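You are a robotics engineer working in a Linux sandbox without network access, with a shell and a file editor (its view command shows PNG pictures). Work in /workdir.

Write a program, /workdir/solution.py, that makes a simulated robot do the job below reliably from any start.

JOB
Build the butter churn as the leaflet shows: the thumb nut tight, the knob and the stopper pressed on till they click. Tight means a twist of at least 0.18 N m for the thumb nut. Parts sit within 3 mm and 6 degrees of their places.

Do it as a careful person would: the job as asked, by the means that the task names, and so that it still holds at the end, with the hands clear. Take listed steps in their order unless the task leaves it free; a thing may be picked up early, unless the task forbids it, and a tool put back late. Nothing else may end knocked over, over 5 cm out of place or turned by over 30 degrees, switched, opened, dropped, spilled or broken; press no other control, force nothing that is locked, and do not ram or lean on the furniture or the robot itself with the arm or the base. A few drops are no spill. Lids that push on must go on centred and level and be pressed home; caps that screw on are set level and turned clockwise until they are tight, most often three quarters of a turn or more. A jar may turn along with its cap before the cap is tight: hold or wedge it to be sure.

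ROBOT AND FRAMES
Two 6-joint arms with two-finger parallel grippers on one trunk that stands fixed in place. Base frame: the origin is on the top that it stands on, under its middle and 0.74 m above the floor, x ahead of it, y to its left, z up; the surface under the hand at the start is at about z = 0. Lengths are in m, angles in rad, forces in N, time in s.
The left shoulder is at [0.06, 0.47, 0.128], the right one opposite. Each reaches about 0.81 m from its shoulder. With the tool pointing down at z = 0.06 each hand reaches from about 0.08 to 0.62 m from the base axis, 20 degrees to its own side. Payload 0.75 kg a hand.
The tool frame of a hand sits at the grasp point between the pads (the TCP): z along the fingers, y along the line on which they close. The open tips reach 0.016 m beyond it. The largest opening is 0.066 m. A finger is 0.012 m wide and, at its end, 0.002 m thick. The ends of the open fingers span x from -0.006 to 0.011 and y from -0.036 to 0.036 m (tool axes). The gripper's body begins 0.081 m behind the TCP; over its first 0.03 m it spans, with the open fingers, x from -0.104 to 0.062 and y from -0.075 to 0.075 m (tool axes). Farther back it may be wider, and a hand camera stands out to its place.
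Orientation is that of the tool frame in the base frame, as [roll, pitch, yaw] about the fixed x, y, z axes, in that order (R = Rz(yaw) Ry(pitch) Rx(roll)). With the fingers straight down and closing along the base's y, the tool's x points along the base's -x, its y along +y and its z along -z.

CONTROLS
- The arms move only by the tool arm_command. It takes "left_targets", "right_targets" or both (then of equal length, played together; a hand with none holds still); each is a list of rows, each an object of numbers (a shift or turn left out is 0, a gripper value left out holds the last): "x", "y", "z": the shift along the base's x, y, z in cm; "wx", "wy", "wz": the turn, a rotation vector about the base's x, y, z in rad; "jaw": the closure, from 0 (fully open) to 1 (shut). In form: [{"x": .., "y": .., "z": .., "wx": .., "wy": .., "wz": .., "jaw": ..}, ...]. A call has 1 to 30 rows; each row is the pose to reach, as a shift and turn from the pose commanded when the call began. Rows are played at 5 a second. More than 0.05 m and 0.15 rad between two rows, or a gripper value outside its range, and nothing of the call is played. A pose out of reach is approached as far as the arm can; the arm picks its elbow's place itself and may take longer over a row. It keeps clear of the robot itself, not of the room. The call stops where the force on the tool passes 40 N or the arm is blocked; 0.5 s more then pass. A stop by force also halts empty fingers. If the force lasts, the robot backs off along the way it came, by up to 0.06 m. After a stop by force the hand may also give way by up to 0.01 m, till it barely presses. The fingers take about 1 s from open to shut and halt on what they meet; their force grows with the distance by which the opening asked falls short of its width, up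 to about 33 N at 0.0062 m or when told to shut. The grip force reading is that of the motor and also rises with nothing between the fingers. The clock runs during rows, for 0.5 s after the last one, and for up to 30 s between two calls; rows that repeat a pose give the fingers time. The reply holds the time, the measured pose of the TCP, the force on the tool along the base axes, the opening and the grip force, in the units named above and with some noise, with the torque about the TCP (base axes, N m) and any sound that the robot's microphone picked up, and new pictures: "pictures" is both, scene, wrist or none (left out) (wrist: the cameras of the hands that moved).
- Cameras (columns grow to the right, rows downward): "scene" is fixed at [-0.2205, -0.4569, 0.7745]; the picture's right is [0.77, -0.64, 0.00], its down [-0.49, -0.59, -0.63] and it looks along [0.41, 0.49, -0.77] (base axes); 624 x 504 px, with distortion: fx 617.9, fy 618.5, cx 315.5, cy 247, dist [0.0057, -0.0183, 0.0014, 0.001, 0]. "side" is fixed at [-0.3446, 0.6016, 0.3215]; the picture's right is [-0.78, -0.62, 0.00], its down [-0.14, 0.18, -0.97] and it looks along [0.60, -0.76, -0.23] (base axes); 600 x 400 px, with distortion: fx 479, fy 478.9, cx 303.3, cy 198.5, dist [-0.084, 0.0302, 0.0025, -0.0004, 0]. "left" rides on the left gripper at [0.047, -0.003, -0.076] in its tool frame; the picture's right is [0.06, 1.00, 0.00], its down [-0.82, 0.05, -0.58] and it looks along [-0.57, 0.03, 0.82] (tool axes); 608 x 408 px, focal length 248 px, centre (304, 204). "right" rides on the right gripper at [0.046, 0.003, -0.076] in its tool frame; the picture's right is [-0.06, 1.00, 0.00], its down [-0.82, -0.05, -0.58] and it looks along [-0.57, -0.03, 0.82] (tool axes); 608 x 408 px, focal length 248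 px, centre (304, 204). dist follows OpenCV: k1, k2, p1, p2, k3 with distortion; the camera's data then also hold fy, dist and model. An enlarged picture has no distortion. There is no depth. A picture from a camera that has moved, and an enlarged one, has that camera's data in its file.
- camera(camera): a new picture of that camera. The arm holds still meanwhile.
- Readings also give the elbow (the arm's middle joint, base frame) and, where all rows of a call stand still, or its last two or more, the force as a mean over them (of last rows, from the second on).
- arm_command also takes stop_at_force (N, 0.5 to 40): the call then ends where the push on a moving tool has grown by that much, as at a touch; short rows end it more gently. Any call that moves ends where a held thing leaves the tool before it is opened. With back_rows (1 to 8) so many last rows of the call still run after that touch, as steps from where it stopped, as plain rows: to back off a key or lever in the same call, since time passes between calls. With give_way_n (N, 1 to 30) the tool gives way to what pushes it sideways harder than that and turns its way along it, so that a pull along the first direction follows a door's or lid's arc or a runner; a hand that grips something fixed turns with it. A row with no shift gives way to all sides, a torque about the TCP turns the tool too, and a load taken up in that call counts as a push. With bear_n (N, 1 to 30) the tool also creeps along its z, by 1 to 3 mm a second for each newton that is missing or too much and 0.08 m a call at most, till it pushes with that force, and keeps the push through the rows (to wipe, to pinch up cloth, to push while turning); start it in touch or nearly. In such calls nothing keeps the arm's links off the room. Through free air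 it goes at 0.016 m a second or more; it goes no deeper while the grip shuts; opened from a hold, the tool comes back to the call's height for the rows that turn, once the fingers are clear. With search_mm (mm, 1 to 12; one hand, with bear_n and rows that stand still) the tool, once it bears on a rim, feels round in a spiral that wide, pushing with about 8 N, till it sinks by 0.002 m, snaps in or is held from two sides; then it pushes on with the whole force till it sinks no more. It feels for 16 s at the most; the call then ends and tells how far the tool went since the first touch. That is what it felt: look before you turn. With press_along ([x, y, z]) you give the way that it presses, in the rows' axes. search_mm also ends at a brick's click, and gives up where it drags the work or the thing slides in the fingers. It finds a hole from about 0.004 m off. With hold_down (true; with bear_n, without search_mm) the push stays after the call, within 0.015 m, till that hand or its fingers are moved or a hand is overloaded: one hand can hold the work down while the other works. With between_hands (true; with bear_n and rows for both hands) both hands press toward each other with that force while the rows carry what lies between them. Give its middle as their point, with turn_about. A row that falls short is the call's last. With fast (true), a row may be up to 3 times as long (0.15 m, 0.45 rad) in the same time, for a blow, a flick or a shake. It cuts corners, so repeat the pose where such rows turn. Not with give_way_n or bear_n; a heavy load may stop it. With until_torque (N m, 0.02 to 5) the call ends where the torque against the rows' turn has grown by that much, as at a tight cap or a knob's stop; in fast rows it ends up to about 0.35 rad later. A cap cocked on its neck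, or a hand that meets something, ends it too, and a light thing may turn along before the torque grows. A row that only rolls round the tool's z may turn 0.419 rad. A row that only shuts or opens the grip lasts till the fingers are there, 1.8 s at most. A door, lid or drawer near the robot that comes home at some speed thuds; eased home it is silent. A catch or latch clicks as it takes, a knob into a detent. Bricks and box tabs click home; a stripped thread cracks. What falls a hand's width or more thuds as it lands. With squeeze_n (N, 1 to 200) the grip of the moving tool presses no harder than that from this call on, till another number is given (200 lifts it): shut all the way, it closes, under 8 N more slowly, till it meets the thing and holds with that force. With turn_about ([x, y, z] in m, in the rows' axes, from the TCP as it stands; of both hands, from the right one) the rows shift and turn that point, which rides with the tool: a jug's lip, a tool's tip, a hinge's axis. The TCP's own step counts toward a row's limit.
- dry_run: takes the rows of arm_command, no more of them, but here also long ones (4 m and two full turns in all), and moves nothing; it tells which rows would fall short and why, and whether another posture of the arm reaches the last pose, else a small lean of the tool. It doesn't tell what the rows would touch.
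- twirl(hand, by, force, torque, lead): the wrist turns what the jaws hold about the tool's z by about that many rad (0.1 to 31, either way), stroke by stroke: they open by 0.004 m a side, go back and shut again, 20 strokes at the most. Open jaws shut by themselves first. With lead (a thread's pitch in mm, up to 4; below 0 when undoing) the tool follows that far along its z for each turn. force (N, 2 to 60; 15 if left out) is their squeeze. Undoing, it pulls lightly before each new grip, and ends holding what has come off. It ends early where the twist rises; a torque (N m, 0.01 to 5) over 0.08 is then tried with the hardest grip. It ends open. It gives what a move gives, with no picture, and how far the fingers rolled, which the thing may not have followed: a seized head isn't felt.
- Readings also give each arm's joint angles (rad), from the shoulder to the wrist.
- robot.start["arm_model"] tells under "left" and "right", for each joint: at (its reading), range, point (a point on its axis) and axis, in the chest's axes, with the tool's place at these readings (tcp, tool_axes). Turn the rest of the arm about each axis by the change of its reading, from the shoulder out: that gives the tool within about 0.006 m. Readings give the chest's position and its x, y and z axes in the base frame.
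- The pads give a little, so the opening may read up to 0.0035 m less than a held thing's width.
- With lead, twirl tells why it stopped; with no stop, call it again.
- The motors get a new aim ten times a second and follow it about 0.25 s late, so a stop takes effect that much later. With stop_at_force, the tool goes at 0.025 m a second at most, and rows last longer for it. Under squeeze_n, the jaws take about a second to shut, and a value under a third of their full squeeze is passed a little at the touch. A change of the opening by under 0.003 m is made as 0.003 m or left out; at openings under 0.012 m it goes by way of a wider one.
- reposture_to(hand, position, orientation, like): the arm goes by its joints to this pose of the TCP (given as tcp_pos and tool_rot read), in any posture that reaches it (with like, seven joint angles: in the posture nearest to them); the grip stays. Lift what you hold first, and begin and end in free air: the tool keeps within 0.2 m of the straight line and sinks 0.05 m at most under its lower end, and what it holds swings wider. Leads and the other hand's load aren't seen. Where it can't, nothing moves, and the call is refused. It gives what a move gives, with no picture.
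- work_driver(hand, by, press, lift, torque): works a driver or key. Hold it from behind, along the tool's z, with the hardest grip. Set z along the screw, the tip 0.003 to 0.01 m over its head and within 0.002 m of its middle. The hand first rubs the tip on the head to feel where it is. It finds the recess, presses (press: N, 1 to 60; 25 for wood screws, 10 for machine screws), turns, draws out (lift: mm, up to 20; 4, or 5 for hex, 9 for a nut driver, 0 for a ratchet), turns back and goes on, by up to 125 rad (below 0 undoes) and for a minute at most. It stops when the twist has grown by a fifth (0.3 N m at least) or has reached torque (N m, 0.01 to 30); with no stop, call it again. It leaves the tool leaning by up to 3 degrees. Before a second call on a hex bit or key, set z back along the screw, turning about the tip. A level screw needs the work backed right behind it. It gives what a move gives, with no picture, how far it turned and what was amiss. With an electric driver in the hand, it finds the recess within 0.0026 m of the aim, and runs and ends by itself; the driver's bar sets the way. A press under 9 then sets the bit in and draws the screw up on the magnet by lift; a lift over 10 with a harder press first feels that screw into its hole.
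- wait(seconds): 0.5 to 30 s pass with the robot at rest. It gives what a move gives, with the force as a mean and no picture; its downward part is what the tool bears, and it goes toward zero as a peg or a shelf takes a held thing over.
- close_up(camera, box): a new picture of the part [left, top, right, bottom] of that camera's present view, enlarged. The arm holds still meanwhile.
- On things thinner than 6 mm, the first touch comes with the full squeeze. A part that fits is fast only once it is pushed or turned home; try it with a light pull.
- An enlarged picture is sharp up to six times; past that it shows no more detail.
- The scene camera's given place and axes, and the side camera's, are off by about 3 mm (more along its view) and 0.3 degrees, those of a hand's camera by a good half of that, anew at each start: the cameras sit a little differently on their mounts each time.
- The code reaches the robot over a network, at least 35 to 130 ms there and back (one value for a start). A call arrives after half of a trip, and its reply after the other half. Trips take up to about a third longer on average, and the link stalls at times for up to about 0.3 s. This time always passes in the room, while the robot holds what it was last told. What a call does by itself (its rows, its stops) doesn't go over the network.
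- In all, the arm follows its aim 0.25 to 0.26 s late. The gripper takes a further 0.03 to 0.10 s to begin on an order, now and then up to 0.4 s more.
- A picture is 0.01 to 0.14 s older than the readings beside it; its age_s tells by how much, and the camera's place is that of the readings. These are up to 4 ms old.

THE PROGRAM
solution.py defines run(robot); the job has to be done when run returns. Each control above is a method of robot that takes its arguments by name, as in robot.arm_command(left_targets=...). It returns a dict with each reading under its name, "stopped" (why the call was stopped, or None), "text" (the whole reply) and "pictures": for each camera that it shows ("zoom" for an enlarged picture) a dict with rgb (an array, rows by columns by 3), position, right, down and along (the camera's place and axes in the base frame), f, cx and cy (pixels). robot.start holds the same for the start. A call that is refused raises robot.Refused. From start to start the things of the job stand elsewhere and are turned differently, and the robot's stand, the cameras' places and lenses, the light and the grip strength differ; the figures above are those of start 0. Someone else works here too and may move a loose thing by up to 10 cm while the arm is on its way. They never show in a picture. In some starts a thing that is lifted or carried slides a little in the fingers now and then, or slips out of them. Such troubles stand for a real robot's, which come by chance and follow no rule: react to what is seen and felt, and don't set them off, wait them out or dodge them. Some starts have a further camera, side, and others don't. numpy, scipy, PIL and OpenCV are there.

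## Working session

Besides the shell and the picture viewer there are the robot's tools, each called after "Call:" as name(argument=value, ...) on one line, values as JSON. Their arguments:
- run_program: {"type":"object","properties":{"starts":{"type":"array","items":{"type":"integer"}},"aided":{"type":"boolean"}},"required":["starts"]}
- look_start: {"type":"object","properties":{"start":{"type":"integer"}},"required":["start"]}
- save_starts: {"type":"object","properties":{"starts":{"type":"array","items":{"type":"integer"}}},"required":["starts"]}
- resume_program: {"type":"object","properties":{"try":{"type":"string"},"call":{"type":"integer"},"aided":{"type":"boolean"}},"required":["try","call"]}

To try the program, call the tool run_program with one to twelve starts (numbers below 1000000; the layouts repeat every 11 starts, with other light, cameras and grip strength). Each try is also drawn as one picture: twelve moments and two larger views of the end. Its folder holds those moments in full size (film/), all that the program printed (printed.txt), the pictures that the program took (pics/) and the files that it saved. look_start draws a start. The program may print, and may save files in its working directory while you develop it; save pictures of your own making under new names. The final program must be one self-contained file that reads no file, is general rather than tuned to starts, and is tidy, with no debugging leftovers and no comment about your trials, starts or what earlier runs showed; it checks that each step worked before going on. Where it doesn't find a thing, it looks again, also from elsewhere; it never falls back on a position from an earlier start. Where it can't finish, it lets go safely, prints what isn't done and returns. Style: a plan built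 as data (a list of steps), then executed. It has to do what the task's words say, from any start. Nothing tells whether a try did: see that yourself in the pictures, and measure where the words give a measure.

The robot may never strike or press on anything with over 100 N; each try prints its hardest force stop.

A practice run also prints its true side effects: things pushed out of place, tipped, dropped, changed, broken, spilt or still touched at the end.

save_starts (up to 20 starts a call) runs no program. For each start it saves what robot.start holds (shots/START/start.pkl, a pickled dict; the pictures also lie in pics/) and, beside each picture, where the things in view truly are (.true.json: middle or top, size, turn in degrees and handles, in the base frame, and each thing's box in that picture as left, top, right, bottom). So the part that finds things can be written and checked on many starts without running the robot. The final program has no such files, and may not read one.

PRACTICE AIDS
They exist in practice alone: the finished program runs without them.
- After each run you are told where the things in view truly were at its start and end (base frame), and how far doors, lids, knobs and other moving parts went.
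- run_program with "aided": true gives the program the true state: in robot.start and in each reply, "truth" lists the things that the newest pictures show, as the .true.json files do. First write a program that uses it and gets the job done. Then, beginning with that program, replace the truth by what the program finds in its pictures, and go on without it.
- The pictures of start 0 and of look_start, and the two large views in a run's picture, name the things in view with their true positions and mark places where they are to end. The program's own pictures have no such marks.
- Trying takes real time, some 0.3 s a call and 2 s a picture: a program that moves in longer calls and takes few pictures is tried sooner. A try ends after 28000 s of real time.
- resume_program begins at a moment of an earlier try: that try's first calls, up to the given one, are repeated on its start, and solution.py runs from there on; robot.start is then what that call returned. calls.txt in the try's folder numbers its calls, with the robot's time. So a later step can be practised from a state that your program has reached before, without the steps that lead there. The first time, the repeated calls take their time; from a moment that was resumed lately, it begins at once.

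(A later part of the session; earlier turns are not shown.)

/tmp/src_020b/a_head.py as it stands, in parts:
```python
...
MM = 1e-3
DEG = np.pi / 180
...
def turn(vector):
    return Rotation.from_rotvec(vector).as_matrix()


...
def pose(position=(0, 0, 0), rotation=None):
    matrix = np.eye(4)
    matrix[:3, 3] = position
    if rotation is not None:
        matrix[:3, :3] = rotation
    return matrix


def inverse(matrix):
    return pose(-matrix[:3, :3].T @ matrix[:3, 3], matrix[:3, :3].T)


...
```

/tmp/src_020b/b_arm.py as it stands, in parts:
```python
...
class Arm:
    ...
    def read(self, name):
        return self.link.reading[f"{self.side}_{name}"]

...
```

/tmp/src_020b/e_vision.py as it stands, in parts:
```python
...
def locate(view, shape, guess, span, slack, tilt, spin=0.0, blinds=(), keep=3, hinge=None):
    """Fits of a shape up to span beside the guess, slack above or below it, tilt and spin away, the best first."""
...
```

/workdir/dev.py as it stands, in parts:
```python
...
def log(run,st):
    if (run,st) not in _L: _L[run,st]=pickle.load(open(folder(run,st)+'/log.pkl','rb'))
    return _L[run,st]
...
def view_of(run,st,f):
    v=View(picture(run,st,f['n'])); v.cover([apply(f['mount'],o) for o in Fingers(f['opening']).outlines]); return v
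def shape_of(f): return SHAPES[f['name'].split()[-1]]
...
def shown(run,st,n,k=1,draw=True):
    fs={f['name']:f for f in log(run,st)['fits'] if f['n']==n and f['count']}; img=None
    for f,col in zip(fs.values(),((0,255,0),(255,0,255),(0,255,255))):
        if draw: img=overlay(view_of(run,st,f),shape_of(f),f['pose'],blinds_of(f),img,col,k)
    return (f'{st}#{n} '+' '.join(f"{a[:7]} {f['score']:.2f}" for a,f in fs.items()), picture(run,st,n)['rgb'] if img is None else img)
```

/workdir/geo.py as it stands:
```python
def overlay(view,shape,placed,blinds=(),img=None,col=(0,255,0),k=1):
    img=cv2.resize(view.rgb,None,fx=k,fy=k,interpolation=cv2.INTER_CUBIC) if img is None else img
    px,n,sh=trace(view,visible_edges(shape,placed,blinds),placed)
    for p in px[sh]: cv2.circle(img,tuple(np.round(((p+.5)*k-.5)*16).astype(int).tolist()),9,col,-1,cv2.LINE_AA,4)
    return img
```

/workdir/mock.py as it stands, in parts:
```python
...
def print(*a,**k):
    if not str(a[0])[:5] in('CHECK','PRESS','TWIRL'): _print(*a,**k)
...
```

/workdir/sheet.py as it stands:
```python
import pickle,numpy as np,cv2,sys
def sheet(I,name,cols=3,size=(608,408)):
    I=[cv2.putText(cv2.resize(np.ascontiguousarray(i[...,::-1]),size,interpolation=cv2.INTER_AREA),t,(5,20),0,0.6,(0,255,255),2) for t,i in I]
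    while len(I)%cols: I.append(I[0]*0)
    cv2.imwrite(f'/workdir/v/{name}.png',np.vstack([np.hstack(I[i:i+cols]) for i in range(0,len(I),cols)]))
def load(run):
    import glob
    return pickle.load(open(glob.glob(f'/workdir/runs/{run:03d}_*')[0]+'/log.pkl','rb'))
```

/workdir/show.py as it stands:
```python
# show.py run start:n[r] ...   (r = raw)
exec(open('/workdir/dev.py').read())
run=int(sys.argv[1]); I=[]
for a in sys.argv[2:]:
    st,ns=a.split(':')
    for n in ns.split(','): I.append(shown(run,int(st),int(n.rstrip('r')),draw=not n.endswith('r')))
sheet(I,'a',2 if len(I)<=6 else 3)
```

View /workdir/v/a.png

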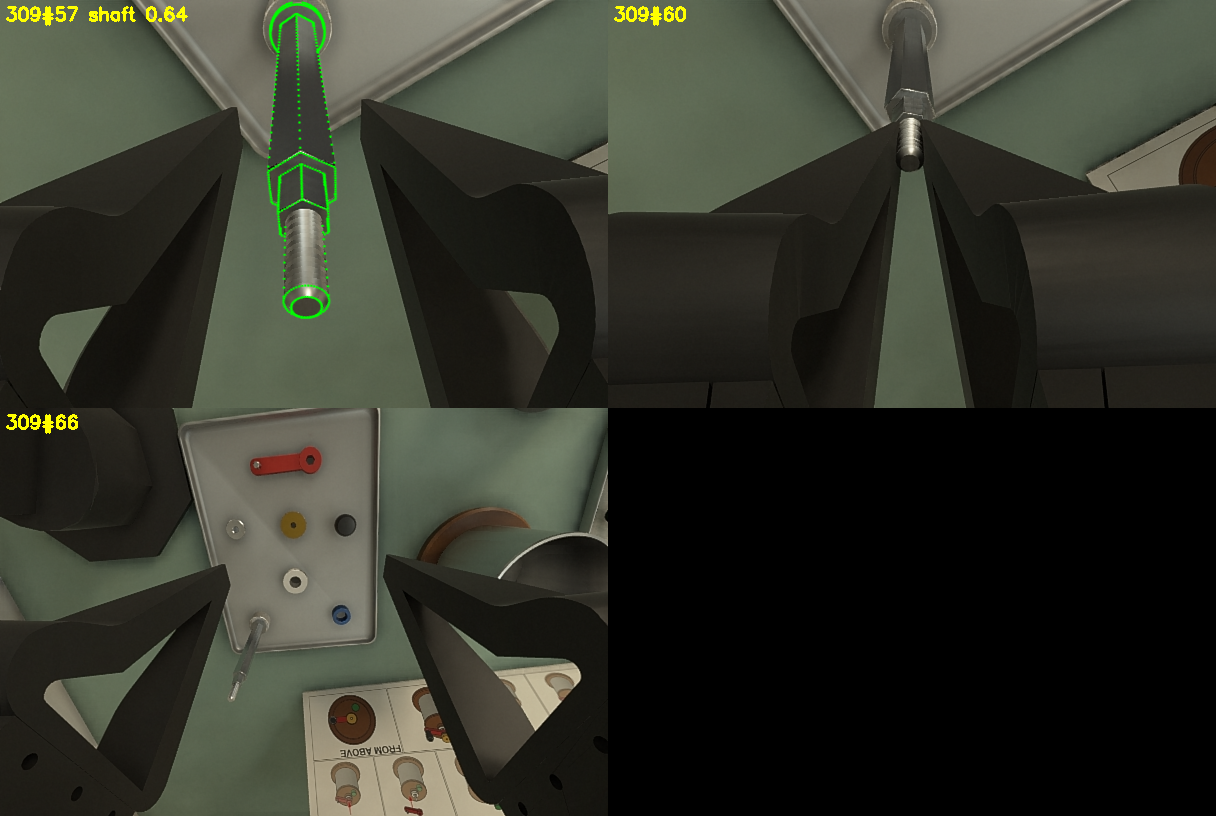

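```bash
cd /workdir && awk '/== upper dasher/{c++} c>=1' runs/021_start301/debug.txt | cut -c1-170 | sed -n 61,110p; python3 show.py 21 301:196,200,214,217,232,250
```

```text
    trim [-0.7 -1. ] -> [-0.4 -0.1] in 1
     #229 held upper dasher s2 0.32/631 d [0. 0. 0.] err [-3 -1 -3] tilt 1/0.1 yaw -1
     #229 shaft s4 0.53/160 d [ 0.5  0.  -0.2] err [-4 -1 -1] tilt 0/0.9 yaw -2
   align tol 0.8 miss [-0.8 -0.9] above 4.4 rot [ 0.1 -0.   0.8]
    dip 12.4 -> 6.8 dq [ 0  8  8  2 -2 -1]
    RUB sank 7.2
     #232 held upper dasher s2 0.28/625 NO d [0.  0.  0.1] err [-4  0 -2] tilt 1/1.1 yaw -1
     #232 held upper dasher s6 0.29/620 NO d [0.  0.1 0.1] err [-4  0 -2] tilt 1/0.9 yaw -1
     #232 held upper dasher s6 0.29/620 NO d [0.1 0.1 5. ] err [-4  0 -3] tilt 1/1.0 yaw -1
SETBACK upper dasher #232: the upper dasher isn't seen in the fingers
== upper dasher #235 t 318.6 offsets [-0.   0.2 -0.2  1.1  0.6 -0.9]
     #241 pot s25 0.89/198 d [ 0.6  1.3 -0.1] err [-3  0  1] tilt 0/0.2
     #241 pot s2 0.89/203 d [-0.1 -0.1  0.1] err [-3  1  1] tilt 0/0.7
     #242 shaft s8 0.44/259 d [ 0.  -0.4 -0.3] err [-4 -1  1] tilt 0/0.4 yaw -0
    dip 1.7 -> 2.6 dq [ 0  0  9  0 -9 -1]
    trim [-1.2 -2. ] -> [ 0.6 -0.6] in 1
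     #248 held upper dasher s2 0.33/625 d [ 0.   0.  -0.1] err [-4 -2 -3] tilt 1/0.7 yaw -1
     #248 shaft s4 0.81/31 d [-0.8 -0.6 -0. ] err [-4 -2  1] tilt 0/0.4 yaw 2
   align tol 1.5 miss [-0.7 -1.7] above -4.0 rot [ 0.5 -0.5  1.7]
    dip -4.0 -> -5.3 dq [ 2 -7 -6 -1  1  1]
    trim [-0.3 -0.7] -> [-0.3 -0.7] in 0
     #250 held upper dasher s2 0.36/622 d [-0.  0.  0.] err [-4 -2 -3] tilt 2/1.3 yaw -1
     #250 shaft s4 0.55/15 NO d [ 0.8 -0.3  0.1] err [-3 -2  1] tilt 0/0.3 yaw 5
     #250 shaft s8 0.47/11 NO d [ 0.4 -0.2  0.1] err [-4 -2  1] tilt 0/0.3 yaw 7
SETBACK upper dasher #250: the shaft isn't seen under the upper dasher
== upper dasher #252 t 331.7 offsets [-0.   0.3 -0.2  1.2  0.5 -0.8]
     #258 pot s25 0.89/196 d [1. 1. 0.] err [-3  0  1] tilt 0/0.2
     #258 pot s2 0.89/196 d [-0. -0. -0.] err [-3  0  1] tilt 0/0.2
     #259 shaft s8 0.48/255 d [-0.3 -0.7 -0.5] err [-3 -1  0] tilt 0/0.2 yaw 0
    trim [ 0.8 -0.7] -> [-0.5 -0. ] in 1
     #264 held upper dasher s2 0.36/623 d [ 0.  0. -0.] err [-4 -2 -3] tilt 1/0.5 yaw -1
     #264 shaft s4 0.87/22 NO d [ 0.2 -0.7 -0. ] err [-3 -2  0] tilt 0/0.2 yaw -1
     #264 shaft s8 0.87/22 NO d [ 0.2 -0.7 -0. ] err [-3 -2  0] tilt 0/0.2 yaw -1
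SETBACK upper dasher #264: the shaft isn't seen under the upper dasher
== upper dasher #266 t 342.7 offsets [-0.   0.3 -0.2  1.2  0.4 -0.8]
     #272 pot s25 0.90/185 d [-0.2 -0.4 -0.4] err [-3 -1  0] tilt 0/0.2
     #272 pot s2 0.90/185 d [-0. -0.  0.] err [-3 -1  0] tilt 0/0.3
     #273 shaft s8 0.45/265 d [-0.1 -0.4 -0.5] err [-4 -2  0] tilt 0/0.3 yaw 0
    trim [-1.7 -1.3] -> [-0.2  0.8] in 1
     #278 held upper dasher s2 0.36/623 d [-0.  0. -0.] err [-3 -2 -4] tilt 1/0.3 yaw -1
     #278 shaft s4 0.74/13 NO d [-0.3 -0.7 -0.1] err [-4 -2  0] tilt 0/0.3 yaw 0
     #278 shaft s8 0.73/13 NO d [-0.3 -0.7 -0. ] err [-4 -2  0] tilt 0/0.3 yaw 0
SETBACK upper dasher #278: the shaft isn't seen under the upper dasher
== upper dasher #280 t 353.3 offsets [-0.   0.3 -0.2  1.2  0.3 -0.7]
     #286 pot s25 0.89/183 d [0.2 0.2 0.3] err [-3 -1  1] tilt 0/0.1
     #286 pot s2 0.89/183 d [ 0. -0.  0.] err [-3 -1  1] tilt 0/0.2
     #287 shaft s8 0.44/282 d [-0.3 -0.4 -0.4] err [-3 -2  0] tilt 0/0.2 yaw -0
    trim [-1.5 -0.9] -> [-0.   0.9] in 1
     #292 held upper dasher s2 0.35/624 d [-0. -0.  0.] err [-3 -2 -4] tilt 0/0.1 yaw 0
     #292 shaft s4 0.66/23 NO d [-0.4 -1.  -0.1] err [-4 -2  0] tilt 0/0.2 yaw -2
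```

View /workdir/v/a.png

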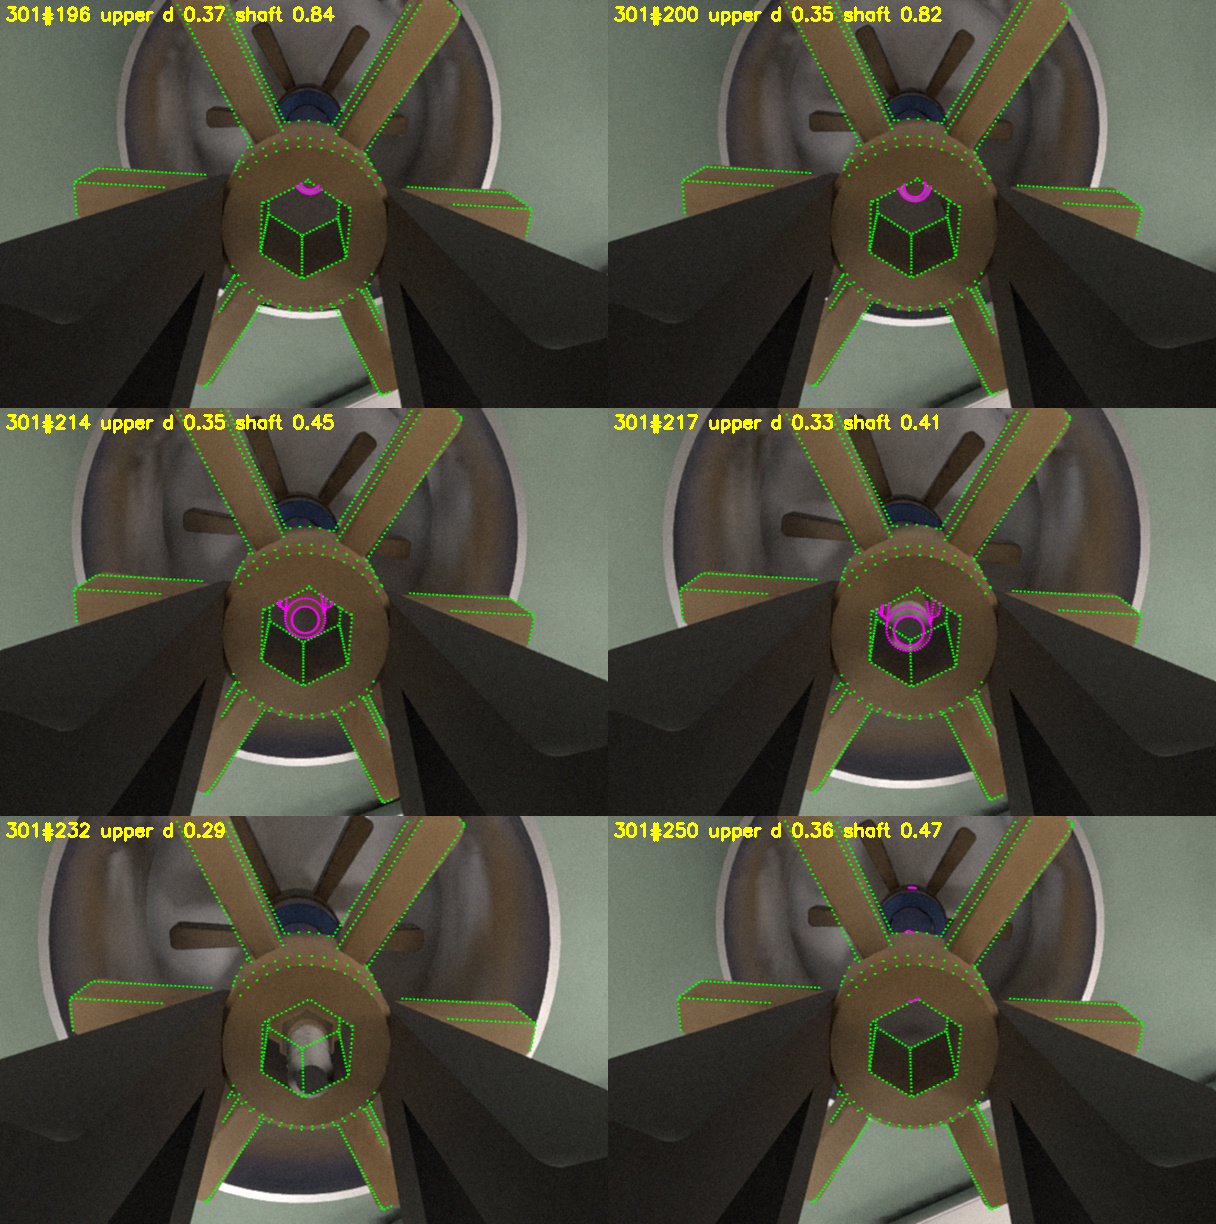

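```bash
cd /workdir && awk '/== bush/{c++} c>=1' runs/021_start303/debug.txt | grep -v -E "trim|held bush s6" | cut -c1-150 | head -90
```

```text
== bush #281 t 369.1 offsets [ 0.   0.4  0.2 -4.3 -0.4 -2.3]
     #289 bush s20 0.66/385 d [ 0.5 -0.2  0.8] err [ 5 -8 -1] tilt 0/0.2
     #289 bush s2 0.66/385 d [-0.  0.  0.] err [ 5 -8 -1] tilt 0/0.2
     #291 bush s5 0.76/387 d [-0.3  0.1 -0. ] err [ 5 -8 -1] tilt 0/0.3
   align tol 2.5 miss [ 1.1 -0.3] above 0.1 rot [ 0.1 -0.   0.1]
     #293 bush s5 0.72/384 d [ 0.1 -0.4  0. ] err [ 5 -8 -1] tilt 0/0.4
   align tol 1.2 miss [ 0.5 -0.4] above -0.8 rot [ 0.1 -0.2 -0.4]
     #296 held bush s2 0.70/308 d [-0.3 -0.1 -0.3] err [ 5 -8 -1] tilt 1/0.9
     #301 lid s25 0.74/461 d [ 3.2 -7.6 -0.5] err [ 9 -7 -3] tilt 5/5.4 yaw -1
     #301 lid s2 0.75/459 d [ 0.  0. -0.] err [ 9 -7 -3] tilt 5/5.4 yaw -1
     #302 shaft s3 0.44/245 d [ 0.9  2.4 -0.3] err [10 -8  2] tilt 0/0.9 yaw -1
    dip -2.4 -> -6.0 dq [ -1 -17   5   1  -4  -1]
    dip 3.6 -> 5.1 dq [ 0  7  6 -1 -7 -1]
     #308 held bush s2 0.72/313 d [ 0. -0. -0.] err [10 -7 -1] tilt 1/0.3
     #308 shaft s4 0.44/195 d [-1.2 -0.  -0. ] err [ 9 -8  2] tilt 0/0.4 yaw 1
   align tol 1.5 miss [-1.6 -0.8] above -1.6 rot [0.3 0.  0.2]
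    dip -1.6 -> 0.8 dq [ 0  1  1 -3 -2 -1]
    dip -2.4 -> -0.3 dq [ 0  0 -1  0  1  0]
     #312 held bush s2 0.70/312 d [ 0. -0. -0.] err [10 -7 -1] tilt 1/0.4
     #312 shaft s4 0.45/218 d [ 0.3  0.3 -0.3] err [10 -7  2] tilt 0/0.2 yaw -0
   align tol 1.5 miss [-0.8 -0.5] above -0.5 rot [ 0.4 -0.1  0.1]
     #316 held bush s2 0.73/312 d [-0.  0.  0.] err [10 -7 -2] tilt 1/0.2
     #316 shaft s4 0.37/228 d [ 0.1 -0.4 -0.5] err [10 -8  2] tilt 0/0.8 yaw -2
   align tol 0.8 miss [ 0.1 -0.5] above 1.9 rot [-0.2 -0.1  0.2]
    dip 9.8 -> 9.1 dq [ 0 20  1 -2 -1  0]
     #318 held bush s2 0.72/313 d [ 0. -0.  0.] err [ 9 -8 -2] tilt 1/1.0
     #318 shaft s4 0.40/223 d [ 0.   0.2 -0.2] err [10 -8  1] tilt 0/0.7 yaw -2
   GATE bush/shaft passed by 7.2 lat 1.7 in 6 calls
    dip -2.6 -> -2.0 dq [ 0 -5  1  0  1  0]
     #322 held bush s2 0.60/302 d [ 0.  -0.   0.2] err [10 -7 -1] tilt 1/1.3
     #322 lid s4 0.56/332 d [ 0.5 -1.9  0.4] err [ 9 -9 -3] tilt 5/0.8 yaw -1
   align tol 0.8 miss [ 0.3 -2.3] above 6.7 rot [ 1.2 -0.5  0. ]
    dip 2.7 -> 1.9 dq [ 0  4  1  0 -1  0]
     #325 held bush s2 0.57/303 d [-0.   0.   0.2] err [10 -7 -1] tilt 2/1.8
     #325 lid s4 0.55/327 d [-0.  -0.1  0.1] err [ 9 -9 -3] tilt 5/0.6 yaw -1
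   align tol 0.8 miss [ 0.2 -0.5] above 5.6 rot [ 1.8 -0.5 -0.1]
    dip 13.6 -> 4.7 dq [ 0 14 -2 10 -1  0]
    RUB sank 13.6
     #328 held bush s2 0.23/300 NO d [-0.3 -0.5  0.2] err [  8 -10 -11] tilt 10/4.4
     #328 lid s4 0.23/317 NO d [ 2.8  2.5 -0.6] err [11 -9  2] tilt 0/0.3 yaw 0
     #328 lid s8 0.25/322 NO d [ 3.4  3.6 -0.8] err [12 -8  1] tilt 0/0.4 yaw 0
    dip -2.3 -> -1.2 dq [ 0 -3  0  2  0 -1]
     #334 held bush s2 0.48/309 d [-0.   0.  -0.1] err [10 -9 -2] tilt 13/0.4
     #334 lid s4 0.26/312 NO d [ 2.1  2.5 -1.2] err [10 -9  1] tilt 0/0.5 yaw 0
     #334 lid s8 0.27/317 NO d [ 2.4  2.6 -1.4] err [11 -9  1] tilt 0/0.4 yaw 0
   align tol 0.8 miss [-0.5 -0.4] above 2.2 rot [0.  0.4 0.1]
    dip 10.2 -> 6.6 dq [ 0 17 -3  2  0  1]
     #336 held bush s2 0.48/306 d [ 0.  -0.1  0.1] err [10 -9 -2] tilt 12/0.7
     #336 lid s4 0.21/319 NO d [ 0.5  2.3 -1.1] err [ 9 -9  1] tilt 0/0.3 yaw 0
     #336 lid s8 0.27/325 NO d [ 3.5  2.7 -0.6] err [12 -9  2] tilt 0/0.4 yaw 0
   GATE bush/lid passed by 4.1 lat 1.6 in 18 calls
    dip 3.0 -> -0.0 dq [0 0 0 0 0 0]
    RUB sank 0.0
    dip 3.0 -> -0.1 dq [ 0  2 -3  1  4  0]
    RUB sank 0.1
    dip 3.0 -> 0.0 dq [0 0 0 0 0 0]
    RUB sank 0.0
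    dip 3.0 -> -0.0 dq [0 0 0 0 0 0]
    RUB sank 0.1
SETBACK bush #346: the bush sticks on its way down
== bush #349 t 454.7 offsets [ 0.   0.4  0.2 -4.4 -0.4 -2.4]
     #355 lid s25 0.73/359 d [ 2.4  5.6 -5.2] err [10 -7 -3] tilt 0/0.3 yaw 2
     #355 lid s2 0.73/357 d [-0.  0. -0.] err [10 -7 -3] tilt 0/0.3 yaw 2
     #356 shaft s3 0.69/239 d [-1.  -0.4 -0.1] err [ 9 -7 -2] tilt 0/0.2 yaw -2
     #361 held bush s2 0.47/308 d [0.  0.  0.6] err [10 -9 -1] tilt 11/0.5
     #361 shaft s4 0.48/286 d [-0.1 -0.4 -0. ] err [ 9 -8 -2] tilt 0/0.1 yaw -0
   align tol 1.5 miss [-0.5  0. ] above -0.2 rot [0.2 0.4 0. ]
    dip -2.0 -> -2.9 dq [-1 -7  1  1 -1 -3]
     #366 held bush s2 0.47/309 d [-0.  -0.   0.1] err [ 9 -9 -1] tilt 11/0.5
     #366 shaft s4 0.45/268 d [0.4 0.4 0.1] err [10 -8 -2] tilt 0/0.2 yaw -2
   align tol 0.8 miss [0.2 0.3] above 6.5 rot [-0.4 -0.4  0. ]
    dip 14.5 -> 8.4 dq [ 0 20  1  8 -1 -2]
    RUB sank 5.9
     #369 held bush s2 0.36/301 NO d [0.1 0.7 2.2] err [ 9 -7 -2] tilt 5/1.9
     #369 shaft s4 0.62/250 d [-0.3  0.2  0.1] err [ 9 -7 -2] tilt 0/0.1 yaw -2
   GATE bush/shaft passed by 4.0 lat 0.7 in 8 calls
    dip 2.7 -> 0.3 dq [ 0  0  2  1 -2 -3]
    dip 2.4 -> 0.1 dq [0 0 0 0 0 0]
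     #376 held bush s2 0.63/300 d [ 0.1 -0.   0. ] err [10 -8 -1] tilt 1/0.5
     #376 lid s4 0.54/308 d [0.5 0.4 0.2] err [10 -8 -2] tilt 0/0.6 yaw 2
   align tol 0.8 miss [0.6 0.4] above 6.3 rot [-0.1 -0.5  0.1]
    dip 14.3 -> 0.8 dq [-1  3 -1  2  2  0]
    RUB sank -0.2
     #379 held bush s2 0.63/299 d [0.  0.  0.1] err [10 -8 -2] tilt 0/1.8
     #379 lid s4 0.54/310 d [ 0.2  0.2 -0. ] err [10 -8 -2] tilt 0/0.6 yaw 1
    dip 1.7 -> -0.4 dq [ 0  1 -3  1  4  1]
    dip 2.1 -> -0.0 dq [0 0 0 0 0 0]
     #383 held bush s2 0.61/299 d [ 0.   0.  -0.1] err [10 -8 -1] tilt 0/2.1
     #383 lid s4 0.52/316 d [-0.   0.4  0.2] err [10 -7 -2] tilt 0/0.5 yaw 1
   align tol 0.8 miss [ 0.  -0.3] above 6.0 rot [ 0.9 -1.9  0.7]
```

```bash
cd /workdir && grep -E "PRESS|SOUND|SETBACK|CHECK stopper" runs/021_start304/debug.txt | head -12; cat > /tmp/q.py <<'EOF'
exec(open('/workdir/dev.py').read())
for st,a,b in((304,400,414),(307,365,376)):
  L=log(21,st)['log']
  for e in L[a:b]:
    r=e['r']; print(e['n'],e['name'],e['kw'].get('bear_n'),r.get('left_tcp_pos'),r.get('left_joint angles'),r.get('stopped'))
EOF
python3 /tmp/q.py; awk '/== nut/{c++} c>=1' runs/021_start302/debug.txt | grep -B14 -A32 SETBACK | cut -c1-210
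```

```text
CHECK stopper [0.5 0.6 1.2]
PRESS 10 [0.2477, -0.0406, 0.1554] [3.9, -10.7, 18.5]
PRESS 14 [0.2476, -0.0406, 0.1554] [4.1, -9.8, 19.8]
PRESS 18 [0.2479, -0.0407, 0.1549] [3.7, -6.6, 23.3]
   #408 SOUND snap
PRESS 21 [0.2475, -0.0401, 0.1545] [3.0, -6.7, 26.3]
SETBACK stopper #410: the left arm can't reach [ 0.248 -0.042  0.2  ]
SETBACK stopper #413: the left arm can't reach [ 0.248 -0.042  0.2  ]
SETBACK stopper #416: the left arm can't reach [ 0.249 -0.042  0.2  ]
SETBACK stopper #419: the left arm can't reach [ 0.249 -0.042  0.2  ]
SETBACK stopper #422: the left arm can't reach [ 0.249 -0.042  0.2  ]
401 arm_command None [0.247, -0.0375, 0.1663] [1.183, 0.684, 0.0, 0.747, 0.094, 1.67, 1.946] None
402 arm_command None [0.2469, -0.0384, 0.1652] [1.183, 0.684, 0.0, 0.749, 0.098, 1.665, 1.946] None
403 arm_command None [0.247, -0.0385, 0.1623] [1.183, 0.689, 0.0, 0.749, 0.098, 1.665, 1.946] None
404 arm_command None [0.2473, -0.0398, 0.156] [1.183, 0.7, 0.0, 0.752, 0.098, 1.656, 1.946] None
405 arm_command 10 [0.2477, -0.0406, 0.1554] [1.183, 0.686, 0.0, 0.78, 0.098, 1.628, 1.946] None
406 arm_command 14 [0.2476, -0.0406, 0.1554] [1.183, 0.679, 0.0, 0.794, 0.098, 1.616, 1.946] None
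407 arm_command 18 [0.2479, -0.0407, 0.1549] [1.182, 0.667, 0.0, 0.819, 0.098, 1.593, 1.943] None
408 arm_command 21 [0.2475, -0.0401, 0.1545] [1.182, 0.654, 0.0, 0.841, 0.099, 1.574, 1.941] None
409 arm_command None [0.2475, -0.0399, 0.1608] [1.182, 0.737, 0.0, 0.668, 0.103, 1.73, 1.951] None
410 arm_command None [0.248, -0.0396, 0.1578] [1.182, 0.737, 0.0, 0.679, 0.099, 1.721, 1.951] None
411 camera None None None None
412 arm_command None [0.248, -0.0396, 0.1579] [1.182, 0.737, 0.0, 0.679, 0.099, 1.721, 1.951] None
413 wait None [0.248, -0.0395, 0.1579] [1.182, 0.737, 0.0, 0.679, 0.099, 1.721, 1.951] None
414 camera None None None None
366 arm_command None [0.2274, -0.048, 0.1596] [1.225, 0.684, 0.0, 0.77, 0.087, 1.634, 1.939] None
367 arm_command None [0.228, -0.0482, 0.1542] [1.225, 0.693, 0.0, 0.771, 0.086, 1.634, 1.939] None
368 arm_command 10 [0.2283, -0.0486, 0.1538] [1.225, 0.679, 0.0, 0.798, 0.086, 1.606, 1.939] None
369 arm_command 14 [0.2284, -0.0486, 0.1537] [1.225, 0.67, 0.0, 0.813, 0.086, 1.593, 1.939] None
370 arm_command 18 [0.2286, -0.0487, 0.1532] [1.225, 0.658, 0.0, 0.838, 0.086, 1.567, 1.937] None
371 arm_command 21 [0.2286, -0.0481, 0.1525] [1.225, 0.648, 0.0, 0.859, 0.087, 1.552, 1.936] None
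372 arm_command None [0.2286, -0.0488, 0.1606] [1.225, 0.735, 0.0, 0.674, 0.089, 1.714, 1.95] None
373 arm_command None [0.2274, -0.0495, 0.1611] [1.225, 0.742, 0.0, 0.66, 0.094, 1.724, 1.951] None
374 camera None None None None
375 arm_command None [0.2275, -0.0496, 0.1611] [1.225, 0.742, 0.0, 0.658, 0.094, 1.724, 1.951] None
376 wait None [0.2275, -0.0496, 0.161] [1.225, 0.742, 0.0, 0.658, 0.094, 1.724, 1.951] None
    trim [-8.7  2.7] -> [ 0.2 -0.2] in 1
     #590 lid s8 0.61/299 d [ 1.9  1.2 -0.1] err [12 -2 -2] tilt 0/0.4 yaw 7
     #590 nut s3 0.77/262 d [-1.2  0.7  0.1] err [13 -3  0] tilt 1/1.0
   align tol 1.5 miss [-0.  2.] above 1.2 rot [ 0.8 -2.8 -0. ]
    trim [0.  0.6] -> [0.  0.6] in 0
     #592 lid s8 0.60/281 d [ 0.1 -0.4 -0.3] err [13 -2 -3] tilt 0/0.4 yaw 7
     #592 nut s3 0.75/264 d [-0.2  0.  -0.1] err [13 -3 -1] tilt 1/1.0
   align tol 1.5 miss [-0.8  0.8] above -0.7 rot [-0.1 -0.1  0. ]
   #594 STOPPED stopped in row 13 (right hand): the held thing left the tool; the commanded pose is now the measured one
    dip 2.0 -> 0.2 dq [   1   -3    6   37   -8 1234]
TWIRL True yaw 19 h 161.0 z 197.7 L [0.2247, 0.0038, 0.1634] [('nut', [0.192, -0.043, 0.167], -175.0), ('crank', [0.193, -0.018, 0.156], 90.0)]
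    dip -2.0 -> -1.9 dq [  -7   -1   -5   14    7 -804]
     #600 lid s8 0.14/308 NO d [4.8 9.9 0.2] err [ 8 -3 -3] tilt 0/0.2 yaw 10
     #600 nut s3 0.26/262 NO d [ 1.9  2.8 -0.1] err [  5 -11  -1] tilt 1/0.3
SETBACK nut #600: the nut isn't seen on the shaft
    dip 0.0 -> -0.1 dq [   2    1   -2   -8    0 1135]
     #609 lid s4 0.62/349 d [-0.1  0.2 -1.7] err [12 -1 -2] tilt 0/0.1 yaw -73
     #610 lid s25 0.58/348 d [-0.  -0.1  0.1] err [12 -2 -2] tilt 0/0.2 yaw -73
     #610 lid s2 0.58/348 d [-0.  0. -0.] err [12 -2 -2] tilt 0/0.2 yaw -73
     #611 shaft s3 0.68/88 d [0.1 1.8 0.5] err [13 -1 -1] tilt 1/0.1 yaw 5
== nut #611 t 939.4 offsets [ 0.  -0.1 -0.1 -1.1 -2.4  4. ]
     #613 nut s8 0.78/257 d [-0.6 -0.   0.3] err [11 -2  1] tilt 1/1.0
CHECK nut [-0.6 -0.   1.1]
   stance [40.  0.  0.] place yaw -0
== knob #613 t 948.8 offsets [ 0.  -0.1 -0.1 -1.1 -2.4  4. ]
     #619 knob s20 0.73/244 d [ 1.2  0.5 -0.9] err [11 -2  0] tilt 0/0.7
     #619 knob s2 0.73/244 d [ 0. -0. -0.] err [11 -2  0] tilt 0/0.8
    trim [0.1 2.1] -> [-0.8 -0.4] in 1
     #622 knob s5 0.87/244 d [-0.1 -0.1 -0.6] err [11 -2  0] tilt 0/1.3
   align tol 2.5 miss [-0.7 -0.5] above -0.1 rot [-0.3 -0.3  0.6]
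    trim [0.9 0.4] -> [-0.3  0.1] in 1
     #625 knob s5 0.70/244 d [ 0.3  0.  -0.2] err [11 -2  0] tilt 0/0.4
   align tol 1.2 miss [0.1 0.4] above 0.6 rot [-0.2  0.2 -0.1]
     #628 held knob s2 0.67/165 d [-0.  -0.1  0.1] err [11 -2 -1] tilt 0/1.1
     #628 held knob s6 0.76/165 d [ 0.  -0.1  0.1] err [12 -2 -1] tilt 0/2.2
     #628 held knob s6 0.75/165 d [ 0.  -0.1  5.1] err [12 -2 -1] tilt 0/2.3
     #628 held knob s6 0.74/165 d [ 0.  -0.1 10. ] err [12 -2 -1] tilt 0/2.3
     #628 held knob s6 0.43/181 NO d [-0.  -0.2 10.3] err [11 -2 -5] tilt 0/2.0
     #628 held knob s6 0.33/237 NO d [ 3.3 -1.3  6.2] err [ 13  -4 -14] tilt 0/10.1
     #633 lid s25 0.52/334 d [-0.3 -0.2  0.6] err [11 -2 -1] tilt 0/0.4 yaw -73
     #633 lid s2 0.52/334 d [ 0. -0.  0.] err [11 -2 -1] tilt 0/0.4 yaw -73
     #634 crank s3 0.50/253 d [-0.3  0.1  0.5] err [11 -2  1] tilt 1/1.6 yaw -1
    dip -4.4 -> -2.8 dq [  1   0 -10   3   6   3]
    dip -1.6 -> -4.4 dq [  0  -1 -13   1   9   5]
    trim [0.4 0.9] -> [0.  0.3] in 2
     #642 held knob s2 0.74/161 d [ 0.1 -0.  -0.1] err [12 -1  0] tilt 1/1.3
     #642 lid s4 0.61/207 d [ 0.5  0.6 -0.8] err [12 -1 -2] tilt 0/0.0 yaw -73
```

```bash
cd /workdir && awk '/== lid/{c++} /== bush/{exit} c>=1' runs/021_start303/debug.txt | grep -v -E "trim|held lid s6" | cut -c1-150 | tail -32; grep -h -B1 "CHECK lid" runs/02[01]*/debug.txt runs/019*/debug.txt | grep "lid s" | cut -c1-110;  cat > /tmp/q.py <<'EOF'
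exec(open('/workdir/dev.py').read())
for st in (300,302,305,306):
  L=log(21,st)['log']
  idx=[i for i,e in enumerate(L) if 'bear_n' in e['kw'] and 'bear_n' not in L[i+1]['kw']]
  for i in idx:
    side='left' if 'left_targets' in L[i]['kw'] else 'right'
    print(st,side,L[i]['kw']['bear_n'],[L[j]['r'].get(side+'_tcp_pos',[0,0,0])[2] for j in range(i,i+4)], round(L[i+1]['kw'][side+'_targets'][-1]['z'],1), L[i]['r']['text'][:0])
print(L[i]['r']['text'][:700])
EOF
python3 /tmp/q.py
```

```text
     #249 shaft s4 0.62/258 d [-0.4 -0.  -0.1] err [ 6 -1  0] tilt 0/0.5 yaw 2
   align tol 1.5 miss [-0.9  0.7] above 2.3 rot [-1.2  0.4  0.3]
    dip 2.3 -> 1.7 dq [ 0  0  5 -6 -5  8]
     #255 held lid s2 0.63/261 d [-0.  0.  0.] err [ 6 -1 -2] tilt 1/1.0 yaw -1
     #255 shaft s4 0.62/243 d [-0.2  0.   0.1] err [6 0 0] tilt 0/0.2 yaw 1
   align tol 1.5 miss [1.  1.2] above 3.4 rot [ 0.5 -0.8 -1.1]
     #258 held lid s2 0.63/259 d [-0. -0.  0.] err [ 6 -1 -1] tilt 1/0.7 yaw -0
     #258 shaft s4 0.64/266 d [ 0.1 -0.   0.1] err [6 0 0] tilt 0/0.5 yaw 1
   align tol 1.5 miss [0.5 0.8] above 4.0 rot [ 0.4 -0.6 -1. ]
    dip 11.9 -> 15.6 dq [-1 25  7 -1 -5  1]
     #260 held lid s2 0.64/259 d [-0.  0. -0.] err [ 6 -1 -2] tilt 1/1.5 yaw -1
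     #260 shaft s4 0.50/240 d [-0.  -0.1 -0.2] err [6 0 0] tilt 0/0.4 yaw 1
   GATE lid/shaft passed by 10.5 lat 3.3 in 11 calls
     #265 held lid s2 0.60/259 d [ 0.   0.1 -0.2] err [ 7  0 -2] tilt 1/0.3 yaw -1
     #265 shaft s4 0.54/245 d [ 0.1  0.3 -0.2] err [ 6  0 -1] tilt 0/0.9 yaw 1
   align tol 1.0 miss [-0.8  1.2] above 2.9 rot [-0.1  0.3  0. ]
     #268 held lid s2 0.59/259 d [ 0. -0.  0.] err [ 6 -1 -2] tilt 1/0.3 yaw -1
     #268 shaft s4 0.54/243 d [-0.4 -0.4 -0.1] err [ 6  0 -1] tilt 0/0.9 yaw 0
   align tol 1.0 miss [0.6 1.5] above 3.9 rot [-0.   0.3 -0.1]
     #272 held lid s2 0.60/259 d [ 0. -0.  0.] err [ 6 -1 -2] tilt 1/0.6 yaw -1
     #272 shaft s4 0.55/243 d [ 0.4  0.2 -0.1] err [ 6  0 -1] tilt 0/0.9 yaw 0
   align tol 1.0 miss [-0.4  1.5] above 4.9 rot [-0.1  0.6 -0.2]
    dip 12.9 -> 9.3 dq [ 0 19 -3  0  6  3]
     #274 held lid s2 0.46/254 d [0.1 0.4 0. ] err [ 6  0 -2] tilt 5/1.0 yaw -0
     #274 shaft s4 0.56/226 d [-0.6 -1.4 -0.2] err [ 6  0 -1] tilt 0/1.2 yaw 1
   GATE lid/pot passed by 4.1 lat 3.7 in 14 calls
    dip 3.0 -> 0.0 dq [-1  0 -1  2  1  0]
    RUB sank 0.4
   lower to 108.5 -> 110.8 F [0.5, -0.2, 12.3]
     #281 lid s8 0.58/584 d [ 0.2 -3.6  3.2] err [ 6  0 -2] tilt 5/4.7 yaw 0
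CHECK lid [ 0.2 -3.6  3.2]
   stance [50. 20.  0.] place yaw 82
     #242 lid s8 0.61/610 d [ 0.1  1.  -2.4] err [-2 -3 -3] tilt 0/0.7 yaw 0
     #350 lid s8 0.54/579 d [-2.1  1.9  1.3] err [-14  -5  -2] tilt 0/0.1 yaw 0
     #251 lid s8 0.60/603 d [ 0.5  0.1 -1.9] err [-4 -2 -2] tilt 0/0.4 yaw 0
     #414 lid s8 0.65/610 d [-0.7  2.5 -0.5] err [16  3 -2] tilt 0/0.2 yaw 1
     #284 lid s8 0.62/622 d [ 0.9  1.4 -2. ] err [ 6  2 -3] tilt 0/0.2 yaw 1
     #269 lid s8 0.61/609 d [-0.4  3.3  1.7] err [ 3  2 -2] tilt 0/0.4 yaw 1
     #259 lid s8 0.58/577 d [0.6 1.4 1. ] err [-4 -4 -3] tilt 0/0.3 yaw 0
     #282 lid s8 0.58/596 d [ 1.   1.3 -1.7] err [-5 -3 -2] tilt 0/1.2 yaw -1
     #315 lid s8 0.59/598 d [ 1.7  0.3 -2. ] err [-3 -2 -2] tilt 0/0.5 yaw 0
     #286 lid s8 0.57/590 d [ 1.1  1.  -2.2] err [ 6  3 -2] tilt 0/0.5 yaw 2
     #266 lid s8 0.66/611 d [-1.1  0.4 -1.2] err [-5  0 -2] tilt 0/0.4 yaw -0
     #328 lid s8 0.57/616 d [ 1.5 -1.  -0.3] err [-2 -6 -3] tilt 0/0.7 yaw 0
     #289 lid s8 0.59/565 d [-0.2  1.7 -1.7] err [-15  -4  -3] tilt 0/0.2 yaw 0
     #249 lid s8 0.59/598 d [-0.1 -0.1  1. ] err [16  1 -2] tilt 0/0.2 yaw 1
     #281 lid s8 0.58/584 d [ 0.2 -3.6  3.2] err [ 6  0 -2] tilt 5/4.7 yaw 0
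     #302 lid s8 0.52/586 d [ 1.4 -1.7  0.7] err [ 2 -1 -2] tilt 0/0.5 yaw 1
     #277 lid s8 0.69/559 d [ 0.  -0.6 -1.9] err [-3 -4 -2] tilt 0/0.2 yaw -1
     #265 lid s8 0.68/572 d [ 0.9  0.3 -0.7] err [-6 -3 -2] tilt 0/0.2 yaw -0
     #273 lid s8 0.54/591 d [-0.1  1.9 -0.3] err [-5  1 -2] tilt 0/0.4 yaw 0
     #269 lid s8 0.60/589 d [ 0.6  1.9 -2.6] err [ 5  1 -3] tilt 0/0.3 yaw 1
     #243 lid s8 0.70/554 d [ 1.  -1.1 -1.3] err [-3 -5 -3] tilt 0/0.3 yaw -0
     #272 lid s8 0.64/561 d [-0.1 -1.7 -2.8] err [-13  -5  -3] tilt 0/0.4 yaw -0
     #457 lid s6 0.62/583 d [ 0.3  1.6 -1.3] err [-5  1 -2] tilt 0/0.3 yaw 1
     #234 lid s6 0.67/589 d [-0.8  1.9 -2.5] err [-4 -5 -3] tilt 0/0.6 yaw 0
     #310 lid s6 0.59/523 d [ 1.8 -2.9 -3.4] err [-14  -7  -3] tilt 0/0.0 yaw -0
     #323 lid s6 0.55/614 d [ 1.3 -0.6  1.2] err [-4 -3 -1] tilt 0/1.1 yaw -0
     #275 lid s6 0.66/621 d [-0.1  1.6 -0.7] err [15  2 -2] tilt 0/0.3 yaw 1
     #278 lid s6 0.57/576 d [ 0.3 -3.3  1. ] err [ 6 -1 -2] tilt 0/0.4 yaw 0
     #265 lid s6 0.63/606 d [-0.5  0.5 -0.3] err [ 1  0 -2] tilt 0/0.4 yaw 1
     #298 lid s6 0.67/575 d [ 0.8  1.4 -2.9] err [-4 -4 -3] tilt 0/0.4 yaw 0
     #272 lid s6 0.62/625 d [ 0.1  0.9 -1.2] err [-5  1 -2] tilt 0/0.3 yaw 0
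     #283 lid s6 0.60/599 d [-0.2  0.8  0.5] err [-4  1 -2] tilt 0/0.3 yaw 1
300 left 21 [0.1511, 0.1613, 0.1612, 0.1629] 3.6 
300 right 10 [0.2021, 0.2289, 0.2291, 0] 3.7 
302 left 21 [0.1563, 0.1678, 0.1678, 0.1712] 3.5 
302 right 14 [0.2006, 0.222, 0.2214, 0] 3.5 
305 left 18 [0.1536, 0.1653, 0.1656, 0.1678] 3.5 
305 right 10 [0.2006, 0.2286, 0.2286, 0] 3.8 
306 left 21 [0.1533, 0.1606, 0.1608, 0.163] 3.6 
306 right 18 [0.2017, 0.2246, 0.2249, 0] 3.9 
clock: 1037.0
left_tcp_pos: [0.2016, 0.3074, 0.2402]
left_tool_rot: [3.137, -0.131, -3.103]
left_contact_force: [-0.1, -1.0, 0.5]
left_mean force: [0.34, -0.68, 0.0]
left_wrist_torque: [0.0, -0.03, 0.01]
left_grip_width: 0.0655
left_grip_force: 0.0
left_joint angles: [0.77, -0.414, 0.0, 1.946, 0.093, 1.703, 0.817]
left_elbow: [0.0128, 0.5158, 0.427]
right_tcp_pos: [0.2587, -0.0932, 0.2017]
right_tool_rot: [-3.066, -0.052, 3.097]
right_contact_force: [5.8, 3.9, 22.6]
right_mean force: [5.65, 4.69, 22.03]
right_wrist_torque: [-0.06, 0.16, 0.04]
right_grip_width: 0.0
right_grip_force: 19.2
right_joint angles: [1.079, 0.295, 0.0, 1.267, 0.016, 1.67, 1.122]
right_elbow: [0.1281, -0.3431, 0.3979]
```

```bash
cd /workdir && cat > /tmp/q.py <<'EOF'
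exec(open('/workdir/dev.py').read())
F=log(21,303)['fits']; I=[]
for n in (328,334,361,369,376):
    f=[f for f in F if f['n']==n and f['held']][0]; v=view_of(21,303,f); sh=shape_of(f)
    out=[]
    for a in (-24,-12,0,12,24):
        piv=f['mount']@pose([2.5*MM,0,12*MM])
        g=piv@pose(rotation=turn([0,a*DEG,0]))@inverse(piv)@f['guess']
        t=time.time()
        r=max(locate(v,sh,g,6*MM,8*MM,6*DEG,20*DEG),key=lambda r:r.score*r.count/(r.count+15))
        out.append(f"{a}:{r.score:.2f}/{np.arccos((f['cam']@r.pose)[2,2])/DEG:.0f}")
    print(n,f['truth'][0]['tilt'],out,round(time.time()-t,2))
sheet([shown(21,303,n) for n in (274,328,361,379)],'a',2)
EOF
python3 /tmp/q.py; awk '/== bush/{c++} c>=2' runs/021_start303/debug.txt | grep -E "SETBACK|STOPPED|GATE|lid s25|lid s4.*NO|RUB" | cut -c1-170 | head -40
```

```text
328 10 ['-24:0.43/17', '-12:0.46/5', '0:0.46/5', '12:0.48/2', '24:0.33/24'] 0.06
334 13 ['-24:0.41/14', '-12:0.49/2', '0:0.49/2', '12:0.48/5', '24:0.48/5'] 0.06
361 11 ['-24:0.37/14', '-12:0.48/7', '0:0.47/1', '12:0.45/5', '24:0.34/6'] 0.06
369 5 ['-24:0.44/11', '-12:0.78/4', '0:0.78/4', '12:0.65/4', '24:0.31/30'] 0.05
376 1 ['-24:0.42/14', '-12:0.48/7', '0:0.64/1', '12:0.61/4', '24:0.52/7'] 0.05
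     #355 lid s25 0.73/359 d [ 2.4  5.6 -5.2] err [10 -7 -3] tilt 0/0.3 yaw 2
    RUB sank 5.9
   GATE bush/shaft passed by 4.0 lat 0.7 in 8 calls
    RUB sank -0.2
    RUB sank -0.0
   #394 STOPPED stopped in row 13 (right hand): the force on the tool passed its limit at 41 N (the readings are from after the stop); the commanded pose is now the measu
    RUB sank -0.5
   #403 STOPPED stopped in row 7 (right hand): the force on the tool passed its limit at 40 N (the readings are from after the stop); the commanded pose is now the measur
    RUB sank 3.6
SETBACK bush #404: the bush doesn't go in
     #413 lid s25 0.69/357 d [-0.7 -0.1 -0.3] err [ 9 -8 -2] tilt 0/0.4 yaw 13
     #423 lid s25 0.69/361 d [-0.2 -0.1  0.1] err [ 9 -8 -2] tilt 0/0.4 yaw -75
     #433 lid s25 0.69/349 d [ 0.3 -0.2  0.2] err [10 -8 -2] tilt 0/0.4 yaw -73
SETBACK bush #438: the churn isn't where it is looked for
     #446 lid s25 0.69/360 d [0.3 0.1 0.4] err [10 -8 -1] tilt 0/0.4 yaw -62
     #456 lid s25 0.67/372 d [0.1 0.2 0.3] err [ 9 -8 -1] tilt 0/0.3 yaw 26
     #466 lid s25 0.63/392 d [0.4 0.3 0.3] err [ 9 -8 -1] tilt 0/0.4 yaw -82
SETBACK bush #471: the churn isn't where it is looked for
     #479 lid s25 0.70/352 d [-0.2  0.3  0.5] err [ 9 -8 -1] tilt 0/0.4 yaw -69
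     #489 lid s25 0.69/352 d [-0.1  0.1  0.2] err [ 9 -8 -1] tilt 0/0.4 yaw -69
     #499 lid s25 0.69/348 d [-0.1 -0.   0.1] err [ 9 -8 -1] tilt 0/0.5 yaw -75
   GATE bush/shaft passed by 7.0 lat 4.9 in 9 calls
    RUB sank 0.2
    RUB sank 0.5
    RUB sank 0.6
    RUB sank 0.3
SETBACK bush #577: the bush doesn't go in
```

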